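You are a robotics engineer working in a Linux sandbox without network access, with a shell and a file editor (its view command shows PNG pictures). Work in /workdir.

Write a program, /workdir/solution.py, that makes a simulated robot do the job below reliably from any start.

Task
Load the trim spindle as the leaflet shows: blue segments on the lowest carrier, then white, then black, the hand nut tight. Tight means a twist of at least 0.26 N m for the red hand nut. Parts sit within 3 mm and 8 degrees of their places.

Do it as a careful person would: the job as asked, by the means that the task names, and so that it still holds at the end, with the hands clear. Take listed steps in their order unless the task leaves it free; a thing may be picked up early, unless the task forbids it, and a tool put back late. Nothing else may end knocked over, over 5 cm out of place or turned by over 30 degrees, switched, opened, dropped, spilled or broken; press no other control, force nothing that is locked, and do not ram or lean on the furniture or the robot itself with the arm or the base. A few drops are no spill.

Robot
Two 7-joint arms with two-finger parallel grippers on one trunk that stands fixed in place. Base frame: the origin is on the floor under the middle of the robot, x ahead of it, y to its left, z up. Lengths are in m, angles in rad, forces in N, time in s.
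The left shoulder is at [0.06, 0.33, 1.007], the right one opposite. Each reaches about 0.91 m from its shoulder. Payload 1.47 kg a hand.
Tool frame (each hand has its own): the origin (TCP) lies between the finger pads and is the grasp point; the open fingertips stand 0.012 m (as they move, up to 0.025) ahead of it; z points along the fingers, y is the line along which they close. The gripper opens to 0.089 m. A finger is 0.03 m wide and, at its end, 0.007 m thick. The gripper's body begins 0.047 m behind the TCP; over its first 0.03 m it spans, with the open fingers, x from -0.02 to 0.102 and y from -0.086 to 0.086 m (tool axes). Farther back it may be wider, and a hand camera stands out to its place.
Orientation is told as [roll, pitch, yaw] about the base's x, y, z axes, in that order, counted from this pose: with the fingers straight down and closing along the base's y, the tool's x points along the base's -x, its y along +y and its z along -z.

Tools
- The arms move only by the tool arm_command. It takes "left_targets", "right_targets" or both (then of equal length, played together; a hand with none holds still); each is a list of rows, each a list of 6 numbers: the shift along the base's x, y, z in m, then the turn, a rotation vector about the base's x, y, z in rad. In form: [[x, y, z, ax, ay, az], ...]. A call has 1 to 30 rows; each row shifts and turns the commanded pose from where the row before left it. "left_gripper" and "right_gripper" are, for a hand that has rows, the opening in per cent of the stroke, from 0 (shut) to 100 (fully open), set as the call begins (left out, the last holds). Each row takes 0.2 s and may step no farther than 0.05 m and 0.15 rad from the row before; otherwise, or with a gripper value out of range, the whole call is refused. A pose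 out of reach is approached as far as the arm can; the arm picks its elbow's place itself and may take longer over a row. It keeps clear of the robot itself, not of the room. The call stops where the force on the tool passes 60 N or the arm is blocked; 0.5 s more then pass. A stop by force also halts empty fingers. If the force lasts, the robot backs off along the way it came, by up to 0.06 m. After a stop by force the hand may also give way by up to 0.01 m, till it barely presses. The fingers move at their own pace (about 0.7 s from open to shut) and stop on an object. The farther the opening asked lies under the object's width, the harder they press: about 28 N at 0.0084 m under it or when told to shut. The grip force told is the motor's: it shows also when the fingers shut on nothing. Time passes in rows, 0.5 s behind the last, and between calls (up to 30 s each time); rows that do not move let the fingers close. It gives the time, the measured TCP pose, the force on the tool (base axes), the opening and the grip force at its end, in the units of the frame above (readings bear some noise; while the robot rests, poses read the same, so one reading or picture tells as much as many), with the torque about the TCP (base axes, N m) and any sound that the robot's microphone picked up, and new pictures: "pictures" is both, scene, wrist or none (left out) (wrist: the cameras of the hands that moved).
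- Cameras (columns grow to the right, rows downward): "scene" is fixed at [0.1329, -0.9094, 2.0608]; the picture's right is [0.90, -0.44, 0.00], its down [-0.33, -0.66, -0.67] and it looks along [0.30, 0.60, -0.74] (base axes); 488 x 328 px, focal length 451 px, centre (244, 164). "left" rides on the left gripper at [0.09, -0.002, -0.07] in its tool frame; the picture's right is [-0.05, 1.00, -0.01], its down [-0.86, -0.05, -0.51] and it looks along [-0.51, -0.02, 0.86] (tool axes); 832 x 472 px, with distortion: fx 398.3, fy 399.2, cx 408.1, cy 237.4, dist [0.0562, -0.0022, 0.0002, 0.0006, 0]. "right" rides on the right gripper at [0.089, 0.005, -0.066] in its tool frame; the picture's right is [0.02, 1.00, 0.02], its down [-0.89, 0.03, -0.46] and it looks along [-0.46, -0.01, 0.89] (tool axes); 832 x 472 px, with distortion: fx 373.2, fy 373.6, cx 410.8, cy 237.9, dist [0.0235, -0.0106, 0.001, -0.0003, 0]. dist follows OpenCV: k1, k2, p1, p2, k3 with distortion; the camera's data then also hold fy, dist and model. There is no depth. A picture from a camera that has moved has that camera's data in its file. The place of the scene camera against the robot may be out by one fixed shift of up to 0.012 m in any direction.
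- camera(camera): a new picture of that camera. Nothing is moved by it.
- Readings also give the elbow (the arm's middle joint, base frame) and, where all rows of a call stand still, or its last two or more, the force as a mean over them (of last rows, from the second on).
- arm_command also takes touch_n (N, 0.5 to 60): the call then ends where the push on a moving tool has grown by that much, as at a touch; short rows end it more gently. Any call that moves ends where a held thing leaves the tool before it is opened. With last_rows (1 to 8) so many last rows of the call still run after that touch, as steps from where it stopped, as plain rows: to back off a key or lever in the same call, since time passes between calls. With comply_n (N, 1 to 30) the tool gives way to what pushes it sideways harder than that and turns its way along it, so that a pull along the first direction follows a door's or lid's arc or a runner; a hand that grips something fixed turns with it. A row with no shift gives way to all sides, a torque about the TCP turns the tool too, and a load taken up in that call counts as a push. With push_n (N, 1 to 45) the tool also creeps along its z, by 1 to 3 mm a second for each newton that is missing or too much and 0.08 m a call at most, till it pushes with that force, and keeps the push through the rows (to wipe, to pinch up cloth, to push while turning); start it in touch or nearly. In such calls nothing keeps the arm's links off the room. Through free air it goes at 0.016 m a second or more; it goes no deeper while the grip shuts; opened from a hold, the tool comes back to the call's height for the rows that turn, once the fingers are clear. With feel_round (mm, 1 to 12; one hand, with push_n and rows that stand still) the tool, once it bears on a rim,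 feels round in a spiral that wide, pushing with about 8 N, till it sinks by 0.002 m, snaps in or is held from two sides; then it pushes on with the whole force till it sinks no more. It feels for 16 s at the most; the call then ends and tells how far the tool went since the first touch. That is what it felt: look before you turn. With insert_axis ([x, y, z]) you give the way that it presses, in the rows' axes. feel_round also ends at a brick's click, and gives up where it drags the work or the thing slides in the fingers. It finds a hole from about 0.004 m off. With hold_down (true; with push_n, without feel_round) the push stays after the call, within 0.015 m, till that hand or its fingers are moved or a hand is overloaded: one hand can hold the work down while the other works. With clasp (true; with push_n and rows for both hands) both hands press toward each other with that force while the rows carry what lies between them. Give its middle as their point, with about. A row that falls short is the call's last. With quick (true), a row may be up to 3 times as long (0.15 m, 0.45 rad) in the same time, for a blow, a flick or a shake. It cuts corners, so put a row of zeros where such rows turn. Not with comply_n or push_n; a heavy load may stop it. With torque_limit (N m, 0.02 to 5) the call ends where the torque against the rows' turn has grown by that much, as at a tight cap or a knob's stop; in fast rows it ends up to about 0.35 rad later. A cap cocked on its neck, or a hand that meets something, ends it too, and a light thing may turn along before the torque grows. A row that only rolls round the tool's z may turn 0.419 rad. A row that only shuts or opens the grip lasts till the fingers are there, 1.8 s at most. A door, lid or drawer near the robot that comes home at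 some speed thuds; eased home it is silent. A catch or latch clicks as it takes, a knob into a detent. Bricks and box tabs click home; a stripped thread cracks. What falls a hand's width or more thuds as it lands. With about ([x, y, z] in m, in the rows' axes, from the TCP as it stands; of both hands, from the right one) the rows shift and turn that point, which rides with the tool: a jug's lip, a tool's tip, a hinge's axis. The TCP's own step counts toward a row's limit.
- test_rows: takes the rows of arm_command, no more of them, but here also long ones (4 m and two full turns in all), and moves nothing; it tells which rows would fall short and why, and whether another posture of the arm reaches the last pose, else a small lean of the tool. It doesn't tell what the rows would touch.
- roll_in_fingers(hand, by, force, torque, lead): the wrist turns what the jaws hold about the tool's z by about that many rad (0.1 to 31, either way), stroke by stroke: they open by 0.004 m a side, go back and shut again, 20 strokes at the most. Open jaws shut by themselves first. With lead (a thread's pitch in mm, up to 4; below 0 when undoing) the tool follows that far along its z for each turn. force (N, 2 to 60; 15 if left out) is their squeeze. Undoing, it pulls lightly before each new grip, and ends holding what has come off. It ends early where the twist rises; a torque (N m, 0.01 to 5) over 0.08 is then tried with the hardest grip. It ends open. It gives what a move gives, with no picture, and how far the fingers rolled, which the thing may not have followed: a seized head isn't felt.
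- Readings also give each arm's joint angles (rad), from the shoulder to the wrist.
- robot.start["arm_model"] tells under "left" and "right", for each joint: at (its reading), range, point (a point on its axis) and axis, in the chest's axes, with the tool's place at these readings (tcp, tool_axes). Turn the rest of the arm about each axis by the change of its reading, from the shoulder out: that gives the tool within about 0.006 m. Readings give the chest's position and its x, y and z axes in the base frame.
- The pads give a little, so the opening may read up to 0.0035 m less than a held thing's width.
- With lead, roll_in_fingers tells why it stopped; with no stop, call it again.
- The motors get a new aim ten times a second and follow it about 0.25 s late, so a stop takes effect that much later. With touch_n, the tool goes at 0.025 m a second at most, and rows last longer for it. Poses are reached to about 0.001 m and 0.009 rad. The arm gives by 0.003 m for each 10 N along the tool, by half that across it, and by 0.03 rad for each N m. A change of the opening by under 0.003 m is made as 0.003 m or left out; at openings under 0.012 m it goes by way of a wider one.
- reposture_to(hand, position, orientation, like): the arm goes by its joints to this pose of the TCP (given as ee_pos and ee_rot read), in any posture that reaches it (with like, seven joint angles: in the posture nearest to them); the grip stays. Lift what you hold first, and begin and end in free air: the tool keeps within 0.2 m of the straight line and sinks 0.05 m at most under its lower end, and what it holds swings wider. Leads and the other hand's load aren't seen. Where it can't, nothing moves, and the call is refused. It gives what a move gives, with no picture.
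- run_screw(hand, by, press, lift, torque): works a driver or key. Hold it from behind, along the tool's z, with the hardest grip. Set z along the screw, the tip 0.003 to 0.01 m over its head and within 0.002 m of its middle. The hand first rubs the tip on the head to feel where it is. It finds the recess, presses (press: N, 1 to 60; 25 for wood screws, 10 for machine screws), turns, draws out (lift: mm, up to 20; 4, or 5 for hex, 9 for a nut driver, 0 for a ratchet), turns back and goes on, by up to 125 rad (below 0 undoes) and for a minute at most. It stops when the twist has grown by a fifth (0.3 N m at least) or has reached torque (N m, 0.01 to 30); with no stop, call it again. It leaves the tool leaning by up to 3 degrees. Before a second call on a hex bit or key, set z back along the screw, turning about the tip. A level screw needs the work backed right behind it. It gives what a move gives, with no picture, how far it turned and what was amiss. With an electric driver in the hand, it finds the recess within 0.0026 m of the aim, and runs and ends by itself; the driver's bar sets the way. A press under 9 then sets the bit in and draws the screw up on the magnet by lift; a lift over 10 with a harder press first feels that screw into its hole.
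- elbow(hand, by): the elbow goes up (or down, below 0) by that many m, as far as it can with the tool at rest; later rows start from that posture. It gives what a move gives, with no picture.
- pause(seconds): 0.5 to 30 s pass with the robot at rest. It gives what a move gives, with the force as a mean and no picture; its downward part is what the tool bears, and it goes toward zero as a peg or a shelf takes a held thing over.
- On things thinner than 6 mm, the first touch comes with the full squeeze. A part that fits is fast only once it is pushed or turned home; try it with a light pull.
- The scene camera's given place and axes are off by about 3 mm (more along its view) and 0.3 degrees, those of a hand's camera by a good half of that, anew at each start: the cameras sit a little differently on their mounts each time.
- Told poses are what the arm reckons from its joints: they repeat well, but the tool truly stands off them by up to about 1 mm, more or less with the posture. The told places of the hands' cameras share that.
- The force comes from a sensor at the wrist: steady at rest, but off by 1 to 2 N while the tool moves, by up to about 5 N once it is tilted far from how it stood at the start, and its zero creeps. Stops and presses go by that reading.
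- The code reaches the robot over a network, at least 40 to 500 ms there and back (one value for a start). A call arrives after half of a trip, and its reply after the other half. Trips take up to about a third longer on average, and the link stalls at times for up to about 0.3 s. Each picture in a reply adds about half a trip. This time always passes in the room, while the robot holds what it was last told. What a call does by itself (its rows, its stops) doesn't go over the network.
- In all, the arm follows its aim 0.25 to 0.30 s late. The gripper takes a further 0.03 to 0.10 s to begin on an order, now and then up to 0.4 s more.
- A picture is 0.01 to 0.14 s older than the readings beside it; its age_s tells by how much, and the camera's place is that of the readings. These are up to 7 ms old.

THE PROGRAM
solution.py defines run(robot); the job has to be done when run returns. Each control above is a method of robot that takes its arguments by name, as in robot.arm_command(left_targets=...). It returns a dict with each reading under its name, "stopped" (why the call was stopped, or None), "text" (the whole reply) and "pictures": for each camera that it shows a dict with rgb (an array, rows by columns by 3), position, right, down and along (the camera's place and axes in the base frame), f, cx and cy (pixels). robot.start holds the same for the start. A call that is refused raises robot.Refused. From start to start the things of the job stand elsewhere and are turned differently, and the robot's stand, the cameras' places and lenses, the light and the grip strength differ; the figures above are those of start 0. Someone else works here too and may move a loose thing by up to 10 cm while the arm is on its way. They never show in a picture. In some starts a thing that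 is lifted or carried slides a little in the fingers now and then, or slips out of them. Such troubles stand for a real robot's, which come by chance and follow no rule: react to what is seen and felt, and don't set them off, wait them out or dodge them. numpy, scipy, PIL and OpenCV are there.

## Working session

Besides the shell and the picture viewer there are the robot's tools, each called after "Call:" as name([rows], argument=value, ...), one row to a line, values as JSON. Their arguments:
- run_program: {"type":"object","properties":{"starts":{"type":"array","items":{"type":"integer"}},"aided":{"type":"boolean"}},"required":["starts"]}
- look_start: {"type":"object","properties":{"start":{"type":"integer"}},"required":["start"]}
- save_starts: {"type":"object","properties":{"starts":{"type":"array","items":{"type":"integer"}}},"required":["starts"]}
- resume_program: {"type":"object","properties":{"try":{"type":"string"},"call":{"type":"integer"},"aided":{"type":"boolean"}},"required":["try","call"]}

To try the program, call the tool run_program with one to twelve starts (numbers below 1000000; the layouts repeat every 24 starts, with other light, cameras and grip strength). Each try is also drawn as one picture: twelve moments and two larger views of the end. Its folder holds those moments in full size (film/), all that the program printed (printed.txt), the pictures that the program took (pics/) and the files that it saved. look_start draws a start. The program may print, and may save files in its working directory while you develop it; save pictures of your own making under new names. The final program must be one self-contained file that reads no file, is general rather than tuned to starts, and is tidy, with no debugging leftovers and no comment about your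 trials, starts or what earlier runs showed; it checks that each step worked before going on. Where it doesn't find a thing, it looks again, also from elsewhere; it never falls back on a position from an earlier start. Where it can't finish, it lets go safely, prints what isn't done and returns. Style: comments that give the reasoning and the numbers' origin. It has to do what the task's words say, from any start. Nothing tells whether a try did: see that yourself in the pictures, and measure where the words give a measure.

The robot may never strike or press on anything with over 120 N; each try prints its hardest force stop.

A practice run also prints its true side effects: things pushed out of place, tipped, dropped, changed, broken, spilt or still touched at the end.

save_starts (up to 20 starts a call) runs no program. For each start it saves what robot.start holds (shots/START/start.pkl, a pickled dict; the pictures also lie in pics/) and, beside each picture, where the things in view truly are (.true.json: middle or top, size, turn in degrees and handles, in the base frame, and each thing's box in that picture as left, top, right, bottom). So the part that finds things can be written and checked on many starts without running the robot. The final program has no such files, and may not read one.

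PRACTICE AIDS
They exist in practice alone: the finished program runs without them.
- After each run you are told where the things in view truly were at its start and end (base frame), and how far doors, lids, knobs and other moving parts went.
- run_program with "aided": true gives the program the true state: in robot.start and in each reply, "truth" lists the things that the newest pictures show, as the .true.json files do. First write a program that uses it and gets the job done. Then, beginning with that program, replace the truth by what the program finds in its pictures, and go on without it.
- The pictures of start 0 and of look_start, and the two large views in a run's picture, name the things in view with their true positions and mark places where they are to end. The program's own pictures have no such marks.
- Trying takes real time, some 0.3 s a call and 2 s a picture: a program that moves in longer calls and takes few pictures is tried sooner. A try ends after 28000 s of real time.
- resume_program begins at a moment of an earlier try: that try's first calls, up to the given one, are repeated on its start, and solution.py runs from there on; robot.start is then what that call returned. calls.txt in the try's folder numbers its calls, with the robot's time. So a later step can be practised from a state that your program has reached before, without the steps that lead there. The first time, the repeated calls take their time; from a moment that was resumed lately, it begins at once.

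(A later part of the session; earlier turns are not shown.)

Call:
run_program(starts=[18,19,23,13], aided=true)

```text
start 18: the program ran to its end; ended at 1287 s after 428 calls; force stops 0; side effects: segment white on the floor; spindle nut went on too early; picture: runs/021_start18/film.png
truly, at the start (base frame, m): spindle stand middle [0.709, 0.133, 0.808], turned -106.0 degrees; trim carrier middle [0.581, 0.281, 0.761], turned -104.0 degrees; blue trim segment middle [0.572, -0.008, 0.751], turned -73.0 degrees; blue trim segment middle [0.752, -0.076, 0.751], turned -124.0 degrees; blue trim segment middle [0.772, 0.019, 0.751], turned 88.0 degrees; blue trim segment middle [0.555, -0.117, 0.751], turned -101.0 degrees; trim carrier middle [0.723, 0.274, 0.761], turned -107.0 degrees; white trim segment middle [0.694, 0.014, 0.751], turned 100.0 degrees; white trim segment middle [0.591, -0.169, 0.751], turned -85.0 degrees; white trim segment middle [0.639, -0.208, 0.751], turned 106.0 degrees; white trim segment middle [0.821, -0.219, 0.751], turned -125.0 degrees; trim carrier middle [0.581, 0.48, 0.761], turned -73.0 degrees; black trim segment middle [0.62, -0.093, 0.751], turned -106.0 degrees; black trim segment middle [0.702, -0.191, 0.751], turned -97.0 degrees; black trim segment middle [0.687, -0.086, 0.751], turned 109.0 degrees; black trim segment middle [0.632, 0.029, 0.751], turned -62.0 degrees
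truly, at the end (base frame, m): spindle stand middle [0.599, 0.132, 0.808], turned -82.0 degrees; trim carrier middle [0.6, 0.132, 0.777], turned -84.0 degrees; blue trim segment middle [0.645, 0.136, 0.771], turned -84.0 degrees; blue trim segment middle [0.595, 0.177, 0.771], turned 6.0 degrees; blue trim segment middle [0.555, 0.127, 0.771], turned 96.0 degrees; blue trim segment middle [0.604, 0.087, 0.771], turned -174.0 degrees; trim carrier middle [0.599, 0.132, 0.809], turned -82.0 degrees; white trim segment middle [0.555, 0.126, 0.804], turned 98.0 degrees; white trim segment middle [0.606, 0.087, 0.804], turned -171.0 degrees; white trim segment middle [0.643, 0.139, 0.804], turned -81.0 degrees; white trim segment middle [0.254, -0.601, 0.011], turned -115.0 degrees; trim carrier middle [0.581, 0.48, 0.761], turned -73.0 degrees; black trim segment middle [0.62, -0.093, 0.751], turned -106.0 degrees; black trim segment middle [0.702, -0.191, 0.751], turned -97.0 degrees; black trim segment middle [0.687, -0.086, 0.751], turned 109.0 degrees; black trim segment middle [0.632, 0.029, 0.751], turned -62.0 degrees
Setback: DROP nut h 19 r 191.
Setback: DROP white segment h 22 r 158.
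Setback: DROP white segment h 21 r 298.
Setback: DROP white segment h 83 r 64.
Not finished: no white segment is to be found.

start 19: the program ran to its end; ended at 1324 s after 410 calls; force stops 0; side effects: none; picture: runs/021_start19/film.png
truly, at the start (base frame, m): spindle stand middle [0.678, 0.275, 0.811], turned -93.0 degrees; trim carrier middle [0.505, 0.409, 0.764], turned -104.0 degrees; blue trim segment middle [0.805, 0.018, 0.755], turned 114.0 degrees; blue trim segment middle [0.734, 0.093, 0.755], turned 112.0 degrees; blue trim segment middle [0.663, 0.165, 0.755], turned -61.0 degrees; blue trim segment middle [0.738, -0.037, 0.755], turned 74.0 degrees; trim carrier middle [0.672, 0.438, 0.764], turned -73.0 degrees; white trim segment middle [0.544, 0.02, 0.755], turned -93.0 degrees; white trim segment middle [0.643, -0.072, 0.755], turned 103.0 degrees; white trim segment middle [0.653, 0.064, 0.755], turned -74.0 degrees; white trim segment middle [0.753, 0.154, 0.755], turned 119.0 degrees; trim carrier middle [0.58, 0.611, 0.764], turned -111.0 degrees; black trim segment middle [0.57, 0.104, 0.755], turned 97.0 degrees; black trim segment middle [0.611, 0.024, 0.755], turned 109.0 degrees; black trim segment middle [0.495, 0.167, 0.755], turned 106.0 degrees; black trim segment middle [0.595, -0.058, 0.755], turned -96.0 degrees
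truly, at the end (base frame, m): spindle stand middle [0.636, 0.28, 0.811], turned -90.0 degrees; trim carrier middle [0.635, 0.28, 0.812], turned -180.0 degrees; blue trim segment middle [0.636, 0.236, 0.775], turned -180.0 degrees; trim carrier middle [0.636, 0.28, 0.78], turned -90.0 degrees; white trim segment middle [0.636, 0.236, 0.806], turned -180.0 degrees; trim carrier middle [0.635, 0.28, 0.843], turned 180.0 degrees; black trim segment middle [0.635, 0.237, 0.838], turned 180.0 degrees; black trim segment middle [0.636, 0.324, 0.838], turned 0.0 degrees; black trim segment middle [0.592, 0.281, 0.838], turned 90.0 degrees; black trim segment middle [0.679, 0.28, 0.838], turned -91.0 degrees; red hand nut middle [0.636, 0.28, 0.869], turned 5.0 degrees; runner block middle [0.648, -0.181, 0.759], turned -54.0 degrees
Setback: DROP blue segment h 25 r 136.
Setback: DROP carrier h 133 r 34.
Setback: DROP nut h 103 r 69.
The spindle is loaded and its nut is tight.

start 23: the program ran to its end; ended at 1316 s after 346 calls; force stops 0; side effects: none; picture: runs/021_start23/film.png
truly, at the start (base frame, m): spindle stand middle [0.684, 0.115, 0.804], turned -98.0 degrees; trim carrier middle [0.612, 0.246, 0.758], turned -79.0 degrees; blue trim segment middle [0.595, -0.034, 0.748], turned -93.0 degrees; blue trim segment middle [0.684, -0.136, 0.748], turned -109.0 degrees; blue trim segment middle [0.544, -0.235, 0.748], turned -87.0 degrees; blue trim segment middle [0.775, 0.052, 0.748], turned -96.0 degrees; trim carrier middle [0.758, 0.279, 0.758], turned -80.0 degrees; white trim segment middle [0.518, 0.007, 0.748], turned -76.0 degrees; white trim segment middle [0.788, -0.238, 0.748], turned -59.0 degrees; white trim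 segment middle [0.6, -0.181, 0.748], turned 76.0 degrees; white trim segment middle [0.52, -0.078, 0.748], turned 113.0 degrees; trim carrier middle [0.59, 0.421, 0.758], turned -76.0 degrees; black trim segment middle [0.641, -0.045, 0.748], turned -114.0 degrees; black trim segment middle [0.689, -0.213, 0.748], turned 113.0 degrees; black trim segment middle [0.774, -0.064, 0.748], turned 31.0 degrees; black trim segment middle [0.558, -0.142, 0.748], turned -87.0 degrees
truly, at the end (base frame, m): spindle stand middle [0.602, 0.103, 0.804], turned -74.0 degrees; trim carrier middle [0.602, 0.103, 0.773], turned -76.0 degrees; blue trim segment middle [0.613, 0.06, 0.768], turned -166.0 degrees; blue trim segment middle [0.56, 0.092, 0.768], turned 104.0 degrees; blue trim segment middle [0.55, -0.065, 0.751], turned 46.0 degrees; blue trim segment middle [0.644, 0.113, 0.768], turned -76.0 degrees; trim carrier middle [0.758, 0.279, 0.758], turned -80.0 degrees; white trim segment middle [0.554, 0.226, 0.748], turned -76.0 degrees; white trim segment middle [0.788, -0.238, 0.748], turned -59.0 degrees; white trim segment middle [0.6, -0.181, 0.748], turned 76.0 degrees; white trim segment middle [0.665, -0.126, 0.748], turned 80.0 degrees; trim carrier middle [0.59, 0.421, 0.758], turned -76.0 degrees; black trim segment middle [0.553, -0.142, 0.748], turned 36.0 degrees; black trim segment middle [0.689, -0.213, 0.748], turned 113.0 degrees; black trim segment middle [0.774, -0.064, 0.748], turned 31.0 degrees; black trim segment middle [0.712, 0.163, 0.748], turned 64.0 degrees
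Setback: DROP blue segment h 23 r 183.
Setback: DROP blue segment h 20 r 252.
Setback: DROP black segment h 28 r 219.
Not finished: too many tries have brought nothing.

start 13: the program ran to its end; ended at 1754 s after 607 calls; force stops 0; side effects: none; picture: runs/021_start13/film.png
truly, at the start (base frame, m): spindle stand middle [0.719, 0.034, 0.792], turned -89.0 degrees; trim carrier middle [0.611, 0.182, 0.748], turned -112.0 degrees; blue trim segment middle [0.686, -0.085, 0.739], turned 72.0 degrees; blue trim segment middle [0.747, -0.351, 0.739], turned -72.0 degrees; blue trim segment middle [0.565, -0.172, 0.739], turned 99.0 degrees; blue trim segment middle [0.729, -0.135, 0.739], turned -67.0 degrees; trim carrier middle [0.748, 0.185, 0.748], turned -83.0 degrees; white trim segment middle [0.659, -0.295, 0.739], turned 66.0 degrees; white trim segment middle [0.564, 0.064, 0.739], turned -48.0 degrees; white trim segment middle [0.537, -0.251, 0.739], turned -97.0 degrees; white trim segment middle [0.717, -0.231, 0.739], turned -112.0 degrees; trim carrier middle [0.868, 0.315, 0.748], turned -96.0 degrees; black trim segment middle [0.627, -0.179, 0.739], turned -93.0 degrees; black trim segment middle [0.561, -0.331, 0.739], turned -73.0 degrees; black trim segment middle [0.488, -0.201, 0.739], turned 56.0 degrees; black trim segment middle [0.62, -0.086, 0.739], turned -87.0 degrees
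truly, at the end (base frame, m): spindle stand middle [0.602, 0.042, 0.792], turned -64.0 degrees; trim carrier middle [0.648, 0.194, 0.748], turned 176.0 degrees; blue trim segment middle [0.585, 0.08, 0.758], turned 26.0 degrees; blue trim segment middle [0.671, -0.253, 0.742], turned -34.0 degrees; blue trim segment middle [0.62, 0.006, 0.758], turned -155.0 degrees; blue trim segment middle [0.64, 0.06, 0.758], turned -64.0 degrees; trim carrier middle [0.603, 0.043, 0.763], turned -154.0 degrees; white trim segment middle [0.727, -0.19, 0.739], turned 67.0 degrees; white trim segment middle [0.537, -0.093, 0.739], turned -18.0 degrees; white trim segment middle [0.537, -0.251, 0.739], turned -97.0 degrees; white trim segment middle [0.696, -0.11, 0.739], turned -112.0 degrees; trim carrier middle [0.868, 0.315, 0.748], turned -96.0 degrees; black trim segment middle [0.643, -0.391, 0.739], turned -98.0 degrees; black trim segment middle [0.561, -0.331, 0.739], turned -73.0 degrees; black trim segment middle [0.488, -0.201, 0.739], turned 56.0 degrees; black trim segment middle [0.62, -0.086, 0.739], turned -87.0 degrees
Setback: DROP carrier h 125 r 63.
Setback: DROP carrier h 25 r 159.
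Setback: the stand has been moved.
Setback: DROP blue segment h 23 r 320.
Setback: the fingers have no proper hold of the black segment.
Not finished: too many tries have brought nothing.
```

```bash
cd /workdir; wc -l src/*; cat src/e_plan.py
```

```text
   343 src/a_geometry.py
   393 src/b_vision.py
   137 src/c_arm.py
   279 src/d_scene.py
   314 src/e_plan.py
   527 src/f_job.py
  1993 total
# ---------------------------------------------------------------------------- planning

class Grip:
    """A way to hold a part: the tool's pose T in the part's frame. The jaws close across
    `point` (nominal mm), where the fingertips end. The tool may lean about the closing
    line, which reaches farther; above 0 it leans away from its camera's side."""

    def __init__(self, part, point, yaw, width, lean, aside=None, twist=0.0, room=14):
        if aside is None:               # the tips' low corner may dip 2.8 mm under the point
            aside = -np.sign(lean) * max(0, 15 - 2.8 / max(abs(np.sin(lean)), 0.01))
        self.lean, self.twist, self.width = lean, twist, float(part.size(width))
        self.opening = self.width + (room + 12 * bool(twist)) * MM
        at = part.unrolled() @ pose(part.size(point), (0, 0, yaw))
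        tool = pose(turn=(0, lean, 0)) @ DOWN @ pose((-aside * MM, 0, -fingertip(self.width)))
        self.T = at @ tool
        # Jaws that come at a twist turn the part square to themselves as they close.
        self.approach = at @ yawed(twist) @ tool

    @property
    def points(self):
        return np.vstack([hand_points(self.opening), hand_points(self.width)])


# How high on each part the fingertips end: over the pocket's rim (3.3), over the plate,
# on the knob, and over the hub of a second carrier (80).
TIP_HEIGHT = {Segment: 5.6, Carrier: 14, Nut: 6, Stand: 86}


def seating_grips(part):
    """The grips in which a part can go to its seat."""
    point, width = (0, 0, TIP_HEIGHT[part.shape]), part.shape.grip_width
    if part.shape is Segment:
        # End to end, with the camera outside, or the hand would meet the post; on the
        # lowest carrier it even has to lean away from it. The fingers stand 5 mm
        # outward, to pass the neighbouring segments.
        return [Grip(part, point, np.pi, width, lean * DEG, aside=-5) for lean in (0, -9)]
    return [Grip(part, point, yaw * DEG, width, 0) for yaw in range(0, 360, 30)]


def holds(part):
    """Where a part can be gripped: point, yaw, width and twist."""
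    z = TIP_HEIGHT[part.shape]
    step = 180 if part.shape is Segment or overturned(part) else 90 if part.shape is Stand else 30
    for yaw in range(0, 360, step):
        yield (0, 0, z), yaw * DEG, part.shape.grip_width, 0
    for side in (90, -90) * (part.shape is Segment):    # the band's curve adds to its width
        for at, twist in ((0, 0), (18, 0), (-18, 0), (18, 25), (-18, -25)):
            yield on_band(at * DEG, z, -1), (at + side) * DEG, 2 * BAND_HALF + 2, twist * DEG


def overturned(part):
    return abs(part.roll()) > 30 * DEG


def carrying_grips(part):
    """The grips in which a part can be moved about the bench, the plainest first."""
    grips = [Grip(part, point, yaw, width, lean * DEG, twist=twist)
             for point, yaw, width, twist in holds(part) for lean in (0, 20, -20, 35, -35, 48)]
    return sorted(grips, key=lambda grip: abs(grip.lean) + 2 * abs(grip.twist))


def narrow_grips(part):
    """More grips, for a part that is hemmed in: the jaws barely open, and off its middle."""
    return [Grip(part, point, yaw, width, lean * DEG, aside, room=7)
            for lean, aside in ((0, 0), (0, 10), (0, -10), (10, 5), (10, -10), (-10, 10), (-10, -5),
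                                (22, -3), (-22, 3), (35, None), (-35, None))
            for point, yaw, width, twist in holds(part) if not twist]


def releases(part):
    """How to let a part go, relative to its upright place. The hand can't lean enough to
    right an overturned one fully, but it need only be rolled past the point where it tips:
    30 degrees for a segment on edge, 66 for the nut on its head. Failing that, it is moved
    as it lies, to where there is more room. The fingers' corners need 12 mm under it."""
    if not overturned(part):
        return [pose((0, 0, 0.015 * abs(part.roll())))]
    back = {Segment: (50, -50), Nut: (80, -80, 60, -60)}.get(part.shape, ())
    useful = [angle for angle in back
              if part.shape is Segment and abs(wrap(part.roll() + angle * DEG, np.pi)) < 50 * DEG
              or abs(wrap(part.roll() + angle * DEG)) < abs(part.roll()) - 30 * DEG]
    return [pose((0, 0, 0.012 * bool(angle)), (0, angle * DEG, 0)) @ inv(part.unrolled())
            for angle in [*useful, 0]]


def first(moves):
    return next(filter(None, moves), None)


def poses_at(places, z, yaws):
    """Level poses for every place (first axis) and yaw (second axis)."""
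    T = np.tile([pose((0, 0, z), (0, 0, yaw)) for yaw in yaws], (len(places), 1, 1, 1))
    T[..., :2, 3] = places[:, None]
    return T


def off_line(points, a, b):
    """The points' distances from the stretch between a and b, as seen from above."""
    along = ((points - a) * (b - a)).sum(-1) / (((b - a) ** 2).sum(-1) + 1e-9)
    return np.linalg.norm(points - a - along.clip(0, 1)[..., None] * (b - a), axis=-1)


# A part goes either to a seat (relative to the top part) or to a place on the bench.
Move = namedtuple("Move", "part hand grip seat place")


class Planner:
    """Chooses the next move. A bold planner uses the arms' last reserve, passes closer by
    the parts, and reaches over the leaflet."""
    AMPLE = 28                          # mm of reach to spare at a place of our own choosing

    def __init__(self, scene, hands, bold):
        self.scene, self.hands, self.bold = scene, hands, bold
        self.spare, self.margin = (3, 3 * MM) if bold else (16, 5 * MM)
        self.slope = Obstacles.GENTLE if bold else Obstacles.STEEP

    def obstacles(self, without, margin=None, slope=None):
        parts = [part for part in self.scene.parts if part not in without]
        return Obstacles(self.scene, parts, margin or self.margin, slope or self.slope)

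    def reaches(self, hand, T, spare):
        """Whether the hand can come down on these tool poses from aloft."""
        way = np.array([self.scene.overlooking(T), at_height(T, self.scene.aloft), T])
        return hand.reaches(way, spare).all(0)

    def takes(self, part, choices, ignored=()):
        """Of pairs of hand and grip, those that can take the part where it lies, and have not
        been tried in vain."""
        obstacles = self.obstacles([part, *ignored])
        return [(hand, grip) for hand, grip in choices for T in [part.T @ grip.approach]
                if self.reaches(hand, T, self.spare) and obstacles.admit(hand, T, grip.points)
                and not any(apart(T, tried) < 3 * MM and np.allclose(T, tried, atol=0.1)
                            for tried in self.scene.mishaps)]

    def squeezes_in(self, part):
        """The same for a part that is hemmed in, going by its neighbours' true shapes."""
        near = [other for other in self.scene.parts
                if other is not part and apart(other.T, part.T) < 0.15]
        points = np.vstack([other.hull() for other in [self.scene.stand, *near]])
        points = points[:, None] - np.arange(0, 0.06, 0.015)[:, None] * (0, 0, 1)   # the way down
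        gaps = {grip: gap_to_boxes(local(part.T @ grip.T, points), np.vstack(
                    [hand_boxes(grip.opening), hand_boxes(grip.width + 2 * MM)[:6]])).min()
                for grip in narrow_grips(part)}
        roomy = sorted((grip for grip in gaps if gaps[grip] > 0),
                       key=lambda grip: -min(gaps[grip], 2.5 * MM))
        return self.takes(part, self.either_hand(roomy), near)

    def either_hand(self, grips):
        return [(hand, grip) for grip in grips for hand in self.hands]

    def seatings(self, part):
        """For each pair of hand and grip, the seats that it can put a wanted part in."""
        scene, (_, seats) = self.scene, self.scene.wanted()
        if part.shape is not Segment:   # the others fit four ways round
            seats = [seats[0] @ yawed(k * QUARTER) for k in range(4)]
        around = [scene.stand] * (part.shape is not Segment)
        obstacles = self.obstacles([*scene.stack, *around], 4 * MM, Obstacles.GENTLE)
        return {(hand, grip): fitting for hand, grip in self.either_hand(seating_grips(part))
                if (fitting := [seat for seat in seats for T in [scene.top.T @ seat @ grip.T]
                                if self.reaches(hand, T, self.spare)
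                                and obstacles.admit(hand, T, grip.points)])}

    def effort(self, move):
        """Short ways and little turning are best, and a hand that is out already."""
        A, B = move.part.T @ move.grip.T, self.scene.top.T @ move.seat @ move.grip.T
        now, first, second = move.hand.posture(np.array([move.hand.T, A, B]))[2]
        turning = abs(now - first) + 2 * abs(first - second) + abs(second)
        return apart(A, B) + 0.03 * turning + abs(move.grip.lean) + 0.1 * move.hand.parked

    def wanted_parts(self):
        kind, _ = self.scene.wanted()
        parts = [part for part in self.scene.loose
                 if (part.shape, part.colour) == kind and not part.astray]
        return sorted(parts, key=lambda part: apart(part.T, self.scene.stand.T))

    def strays(self):
        return [part for part in self.scene.loose if part.astray]

    def tidy_one(self):
        """Set a part that has gone astray down properly."""
        return first(self.put_aside(part) for part in self.strays())

    def seat_one(self):
        """The easiest move that takes a part straight to its seat."""
        parts = self.wanted_parts()
        seatings = parts and self.seatings(parts[0])
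        moves = [Move(part, hand, grip, seat, None) for part in parts
                 for hand, grip in self.takes(part, seatings) for seat in seatings[hand, grip]]
        return min(moves, key=self.effort, default=None)

    def ready_one(self):
        """Set a part down where it can be taken straight to its seat."""
        parts = self.wanted_parts()
        takers = parts and list(self.seatings(parts[0]))
        return takers and first(self.shift(part, takers) for part in parts)

    def make_room(self):
        """When no wanted part can be brought on: put one, or else a neighbour, elsewhere."""
        wanted = self.wanted_parts() + self.strays()
        nearest = sorted(self.scene.loose, key=lambda a: min(apart(a.T, b.T) for b in wanted))
        return first(self.put_aside(part, (part.T, part.T)) for part in nearest)

    def put_aside(self, part, *keep_off):
        """Move a part to where it is easy to take, well off some stretches between poses."""
        grips = [grip for grip in carrying_grips(part.at(np.eye(4))) if not grip.lean + grip.twist]
        return self.shift(part, self.either_hand(grips[::3]), keep_off)

    def free_spots(self, part, turns, keep_off):
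        """Poses in which the part could lie, 20 mm from the bench's edge and from strange
        things, and well off some stretches. Near and roomy ones come first."""
        scene = self.scene
        radius, area = part.size(part.shape.radius), scene.work_area()
        others = covered([other for other in scene.parts if other is not part], 0)
        places, inside, room = (a[::8, ::8] for a in (
            MAP, depth_in(area) - radius, depth_in(area & ~others) - radius))
        # A segment is slim, and fits where its circle would not.
        good = (inside > 0.015) & (room > (-0.012 if part.shape is Segment else 0.006))
        for A, B in keep_off:           # 30 mm more than the stand would need there
            good &= off_line(places, A[:2, 3], B[:2, 3]) > radius + 0.09
        spots = poses_at(places[good], scene.bench, yaw_of(part.T) + turns)
        cost = apart(spots, part.T) + 0.02 * abs(turns) - 4 * room[good, None].clip(None, 0.025)
        return spots.reshape(-1, 4, 4)[np.argsort(cost, axis=None)]

    def shift(self, part, takers, keep_off=()):
        """Move a part to a free place from which one of the takers can take it."""
        givers = self.takes(part, self.either_hand(carrying_grips(part)))
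        if self.bold and not givers:
            givers = self.squeezes_in(part)
        spots = self.free_spots(part, np.arange(-180, 180, 30) * DEG,
                                [(self.scene.stand.T, self.scene.stand.T), *keep_off])
        taken = np.transpose([self.reaches(hand, spots @ grip.T, self.AMPLE)
                              for hand, grip in takers])
        spots, taken = spots[taken.any(1)], taken[taken.any(1)]
        obstacles = self.obstacles([part], self.margin + 5 * MM)
        for release, (hand, grip) in product(releases(part), givers):
            points = np.vstack([grip.points, part.at(inv(grip.T) @ pose((0, 0, 2 * MM))).hull()])
            tools = spots @ release @ grip.T
            for i in np.flatnonzero(self.reaches(hand, tools, 16))[:200]:
                if obstacles.admit(hand, tools[i], points) and any(
                        able and obstacles.admit(taker, spots[i] @ hold.T, hold.points)
                        for able, (taker, hold) in zip(taken[i], takers)):
                    return Move(part, hand, grip, None, spots[i] @ release)
        return None

    def resting_place(self, hand):
        """The nearest good place for the part that a hand holds, just as it holds it."""
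        scene, part = self.scene, hand.held.at(hand.T @ hand.held.T)
        release = inv(at_height(levelled(part.T), part.hull()[:, 2].min())) @ part.T
        obstacles = self.obstacles([], 6 * MM)
        points = np.vstack([hand_points(hand.read("width") + 8 * MM), hand.held.hull()])
        for keep_off in [scene.stand.T, *scene.mishaps[-1:]], []:
            turns = np.arange(-90, 91, 45) * DEG
            places = self.free_spots(part, turns, [(T, T) for T in keep_off]) @ release
            tools = places @ inv(hand.held.T)
            for i in np.flatnonzero(self.reaches(hand, tools, 10)):
                if obstacles.admit(hand, raised(tools[i], 6 * MM), points):
                    return places[i]
        raise Setback(f"there is no room to set the {part} down")

    def pocket_tools(self, stands):
        """For poses of the stand, and each pocket of its lowest carrier: grips and tool poses."""
        stand = self.scene.stand
        pocket = raised(pose(stand.size(Carrier.pocket)), stand.size(Stand.foot))
        grips = seating_grips(Part(Segment, pocket, stand.scale))
        return [[(grip, stands @ yawed(k * QUARTER) @ pocket @ grip.T) for grip in grips]
                for k in range(4)]

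    def served(self, stands, spare):
        """For poses of the stand, whether some hand reaches each of its pockets."""
        return np.all([np.any([np.all([self.reaches(hand, T, spare) for _, T in tools], 0)
                               for hand in self.hands], 0)
                       for tools in self.pocket_tools(stands)], 0)

    def unhindered(self, stand, obstacles):
        return all(obstacles.admit(self.hands[0], T, grip.points) or
                   obstacles.admit(self.hands[1], T, grip.points)
                   for tools in self.pocket_tools(stand) for grip, T in tools)

    def stand_move(self):
        """A move toward having the stand where the hands can get all round it; None if it
        is there. It is slid no farther than it has to be, once its way is cleared."""
        scene, T = self.scene, self.scene.stand.T
        spare, margin = (2, 4 * MM) if scene.stack else (18, 8 * MM)
        if self.served(T, spare) and self.unhindered(
                T, self.obstacles(scene.parts, margin, Obstacles.GENTLE)):
            return None
        places = MAP[::4, ::4][(depth_in(scene.work_area()) > 0.075)[::4, ::4]]
        places = places[np.linalg.norm(places - T[:2, 3], axis=1) < 0.22]
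        turns = np.arange(-25, 26, 12.5) * DEG
        goals = poses_at(places, scene.bench, yaw_of(T) + turns)
        in_way = np.transpose([off_line(part.hull()[::5, None, :2], T[:2, 3], places).min(0)
                               < scene.stand.size(Stand.radius + 8) for part in scene.loose])
        # Clearing a part away counts like sliding the stand farther by the part's radius.
        clearing = in_way @ [part.size(part.shape.radius) for part in scene.loose]
        cost = np.where(self.served(goals, self.AMPLE),
                        apart(goals, T) + 0.02 * abs(turns) + clearing[:, None], np.inf)
        handle = scene.top if len(scene.carriers) == len(TIERS) else scene.stand
        obstacles = self.obstacles([scene.stand, *scene.stack], slope=Obstacles.GENTLE)
        holders = [(hand, grip) for hand, grip in self.either_hand(carrying_grips(handle))
                   if self.reaches(hand, handle.T @ grip.T, 8)
                   and obstacles.admit(hand, handle.T @ grip.T, grip.points)]
        obstacles = self.obstacles(scene.parts, 14 * MM, Obstacles.GENTLE)
        for index in np.argsort(cost, axis=None)[:min(300, np.isfinite(cost).sum())]:
            i, j = np.unravel_index(index, cost.shape)
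            place = goals[i, j] @ inv(T) @ handle.T
            holder = next(((hand, grip) for hand, grip in holders
                           if self.reaches(hand, place @ grip.T, 8) and np.ptp(
                               hand.posture(np.array([handle.T, place]) @ grip.T)[2]) < 2), None)
            if holder and self.unhindered(goals[i, j], obstacles):
                if not in_way[i].any():
                    return Move(handle, *holder, None, place)
                for k in np.flatnonzero(in_way[i]):
                    if move := self.put_aside(scene.loose[k], (T, goals[i, j])):
                        return move
        return None
```

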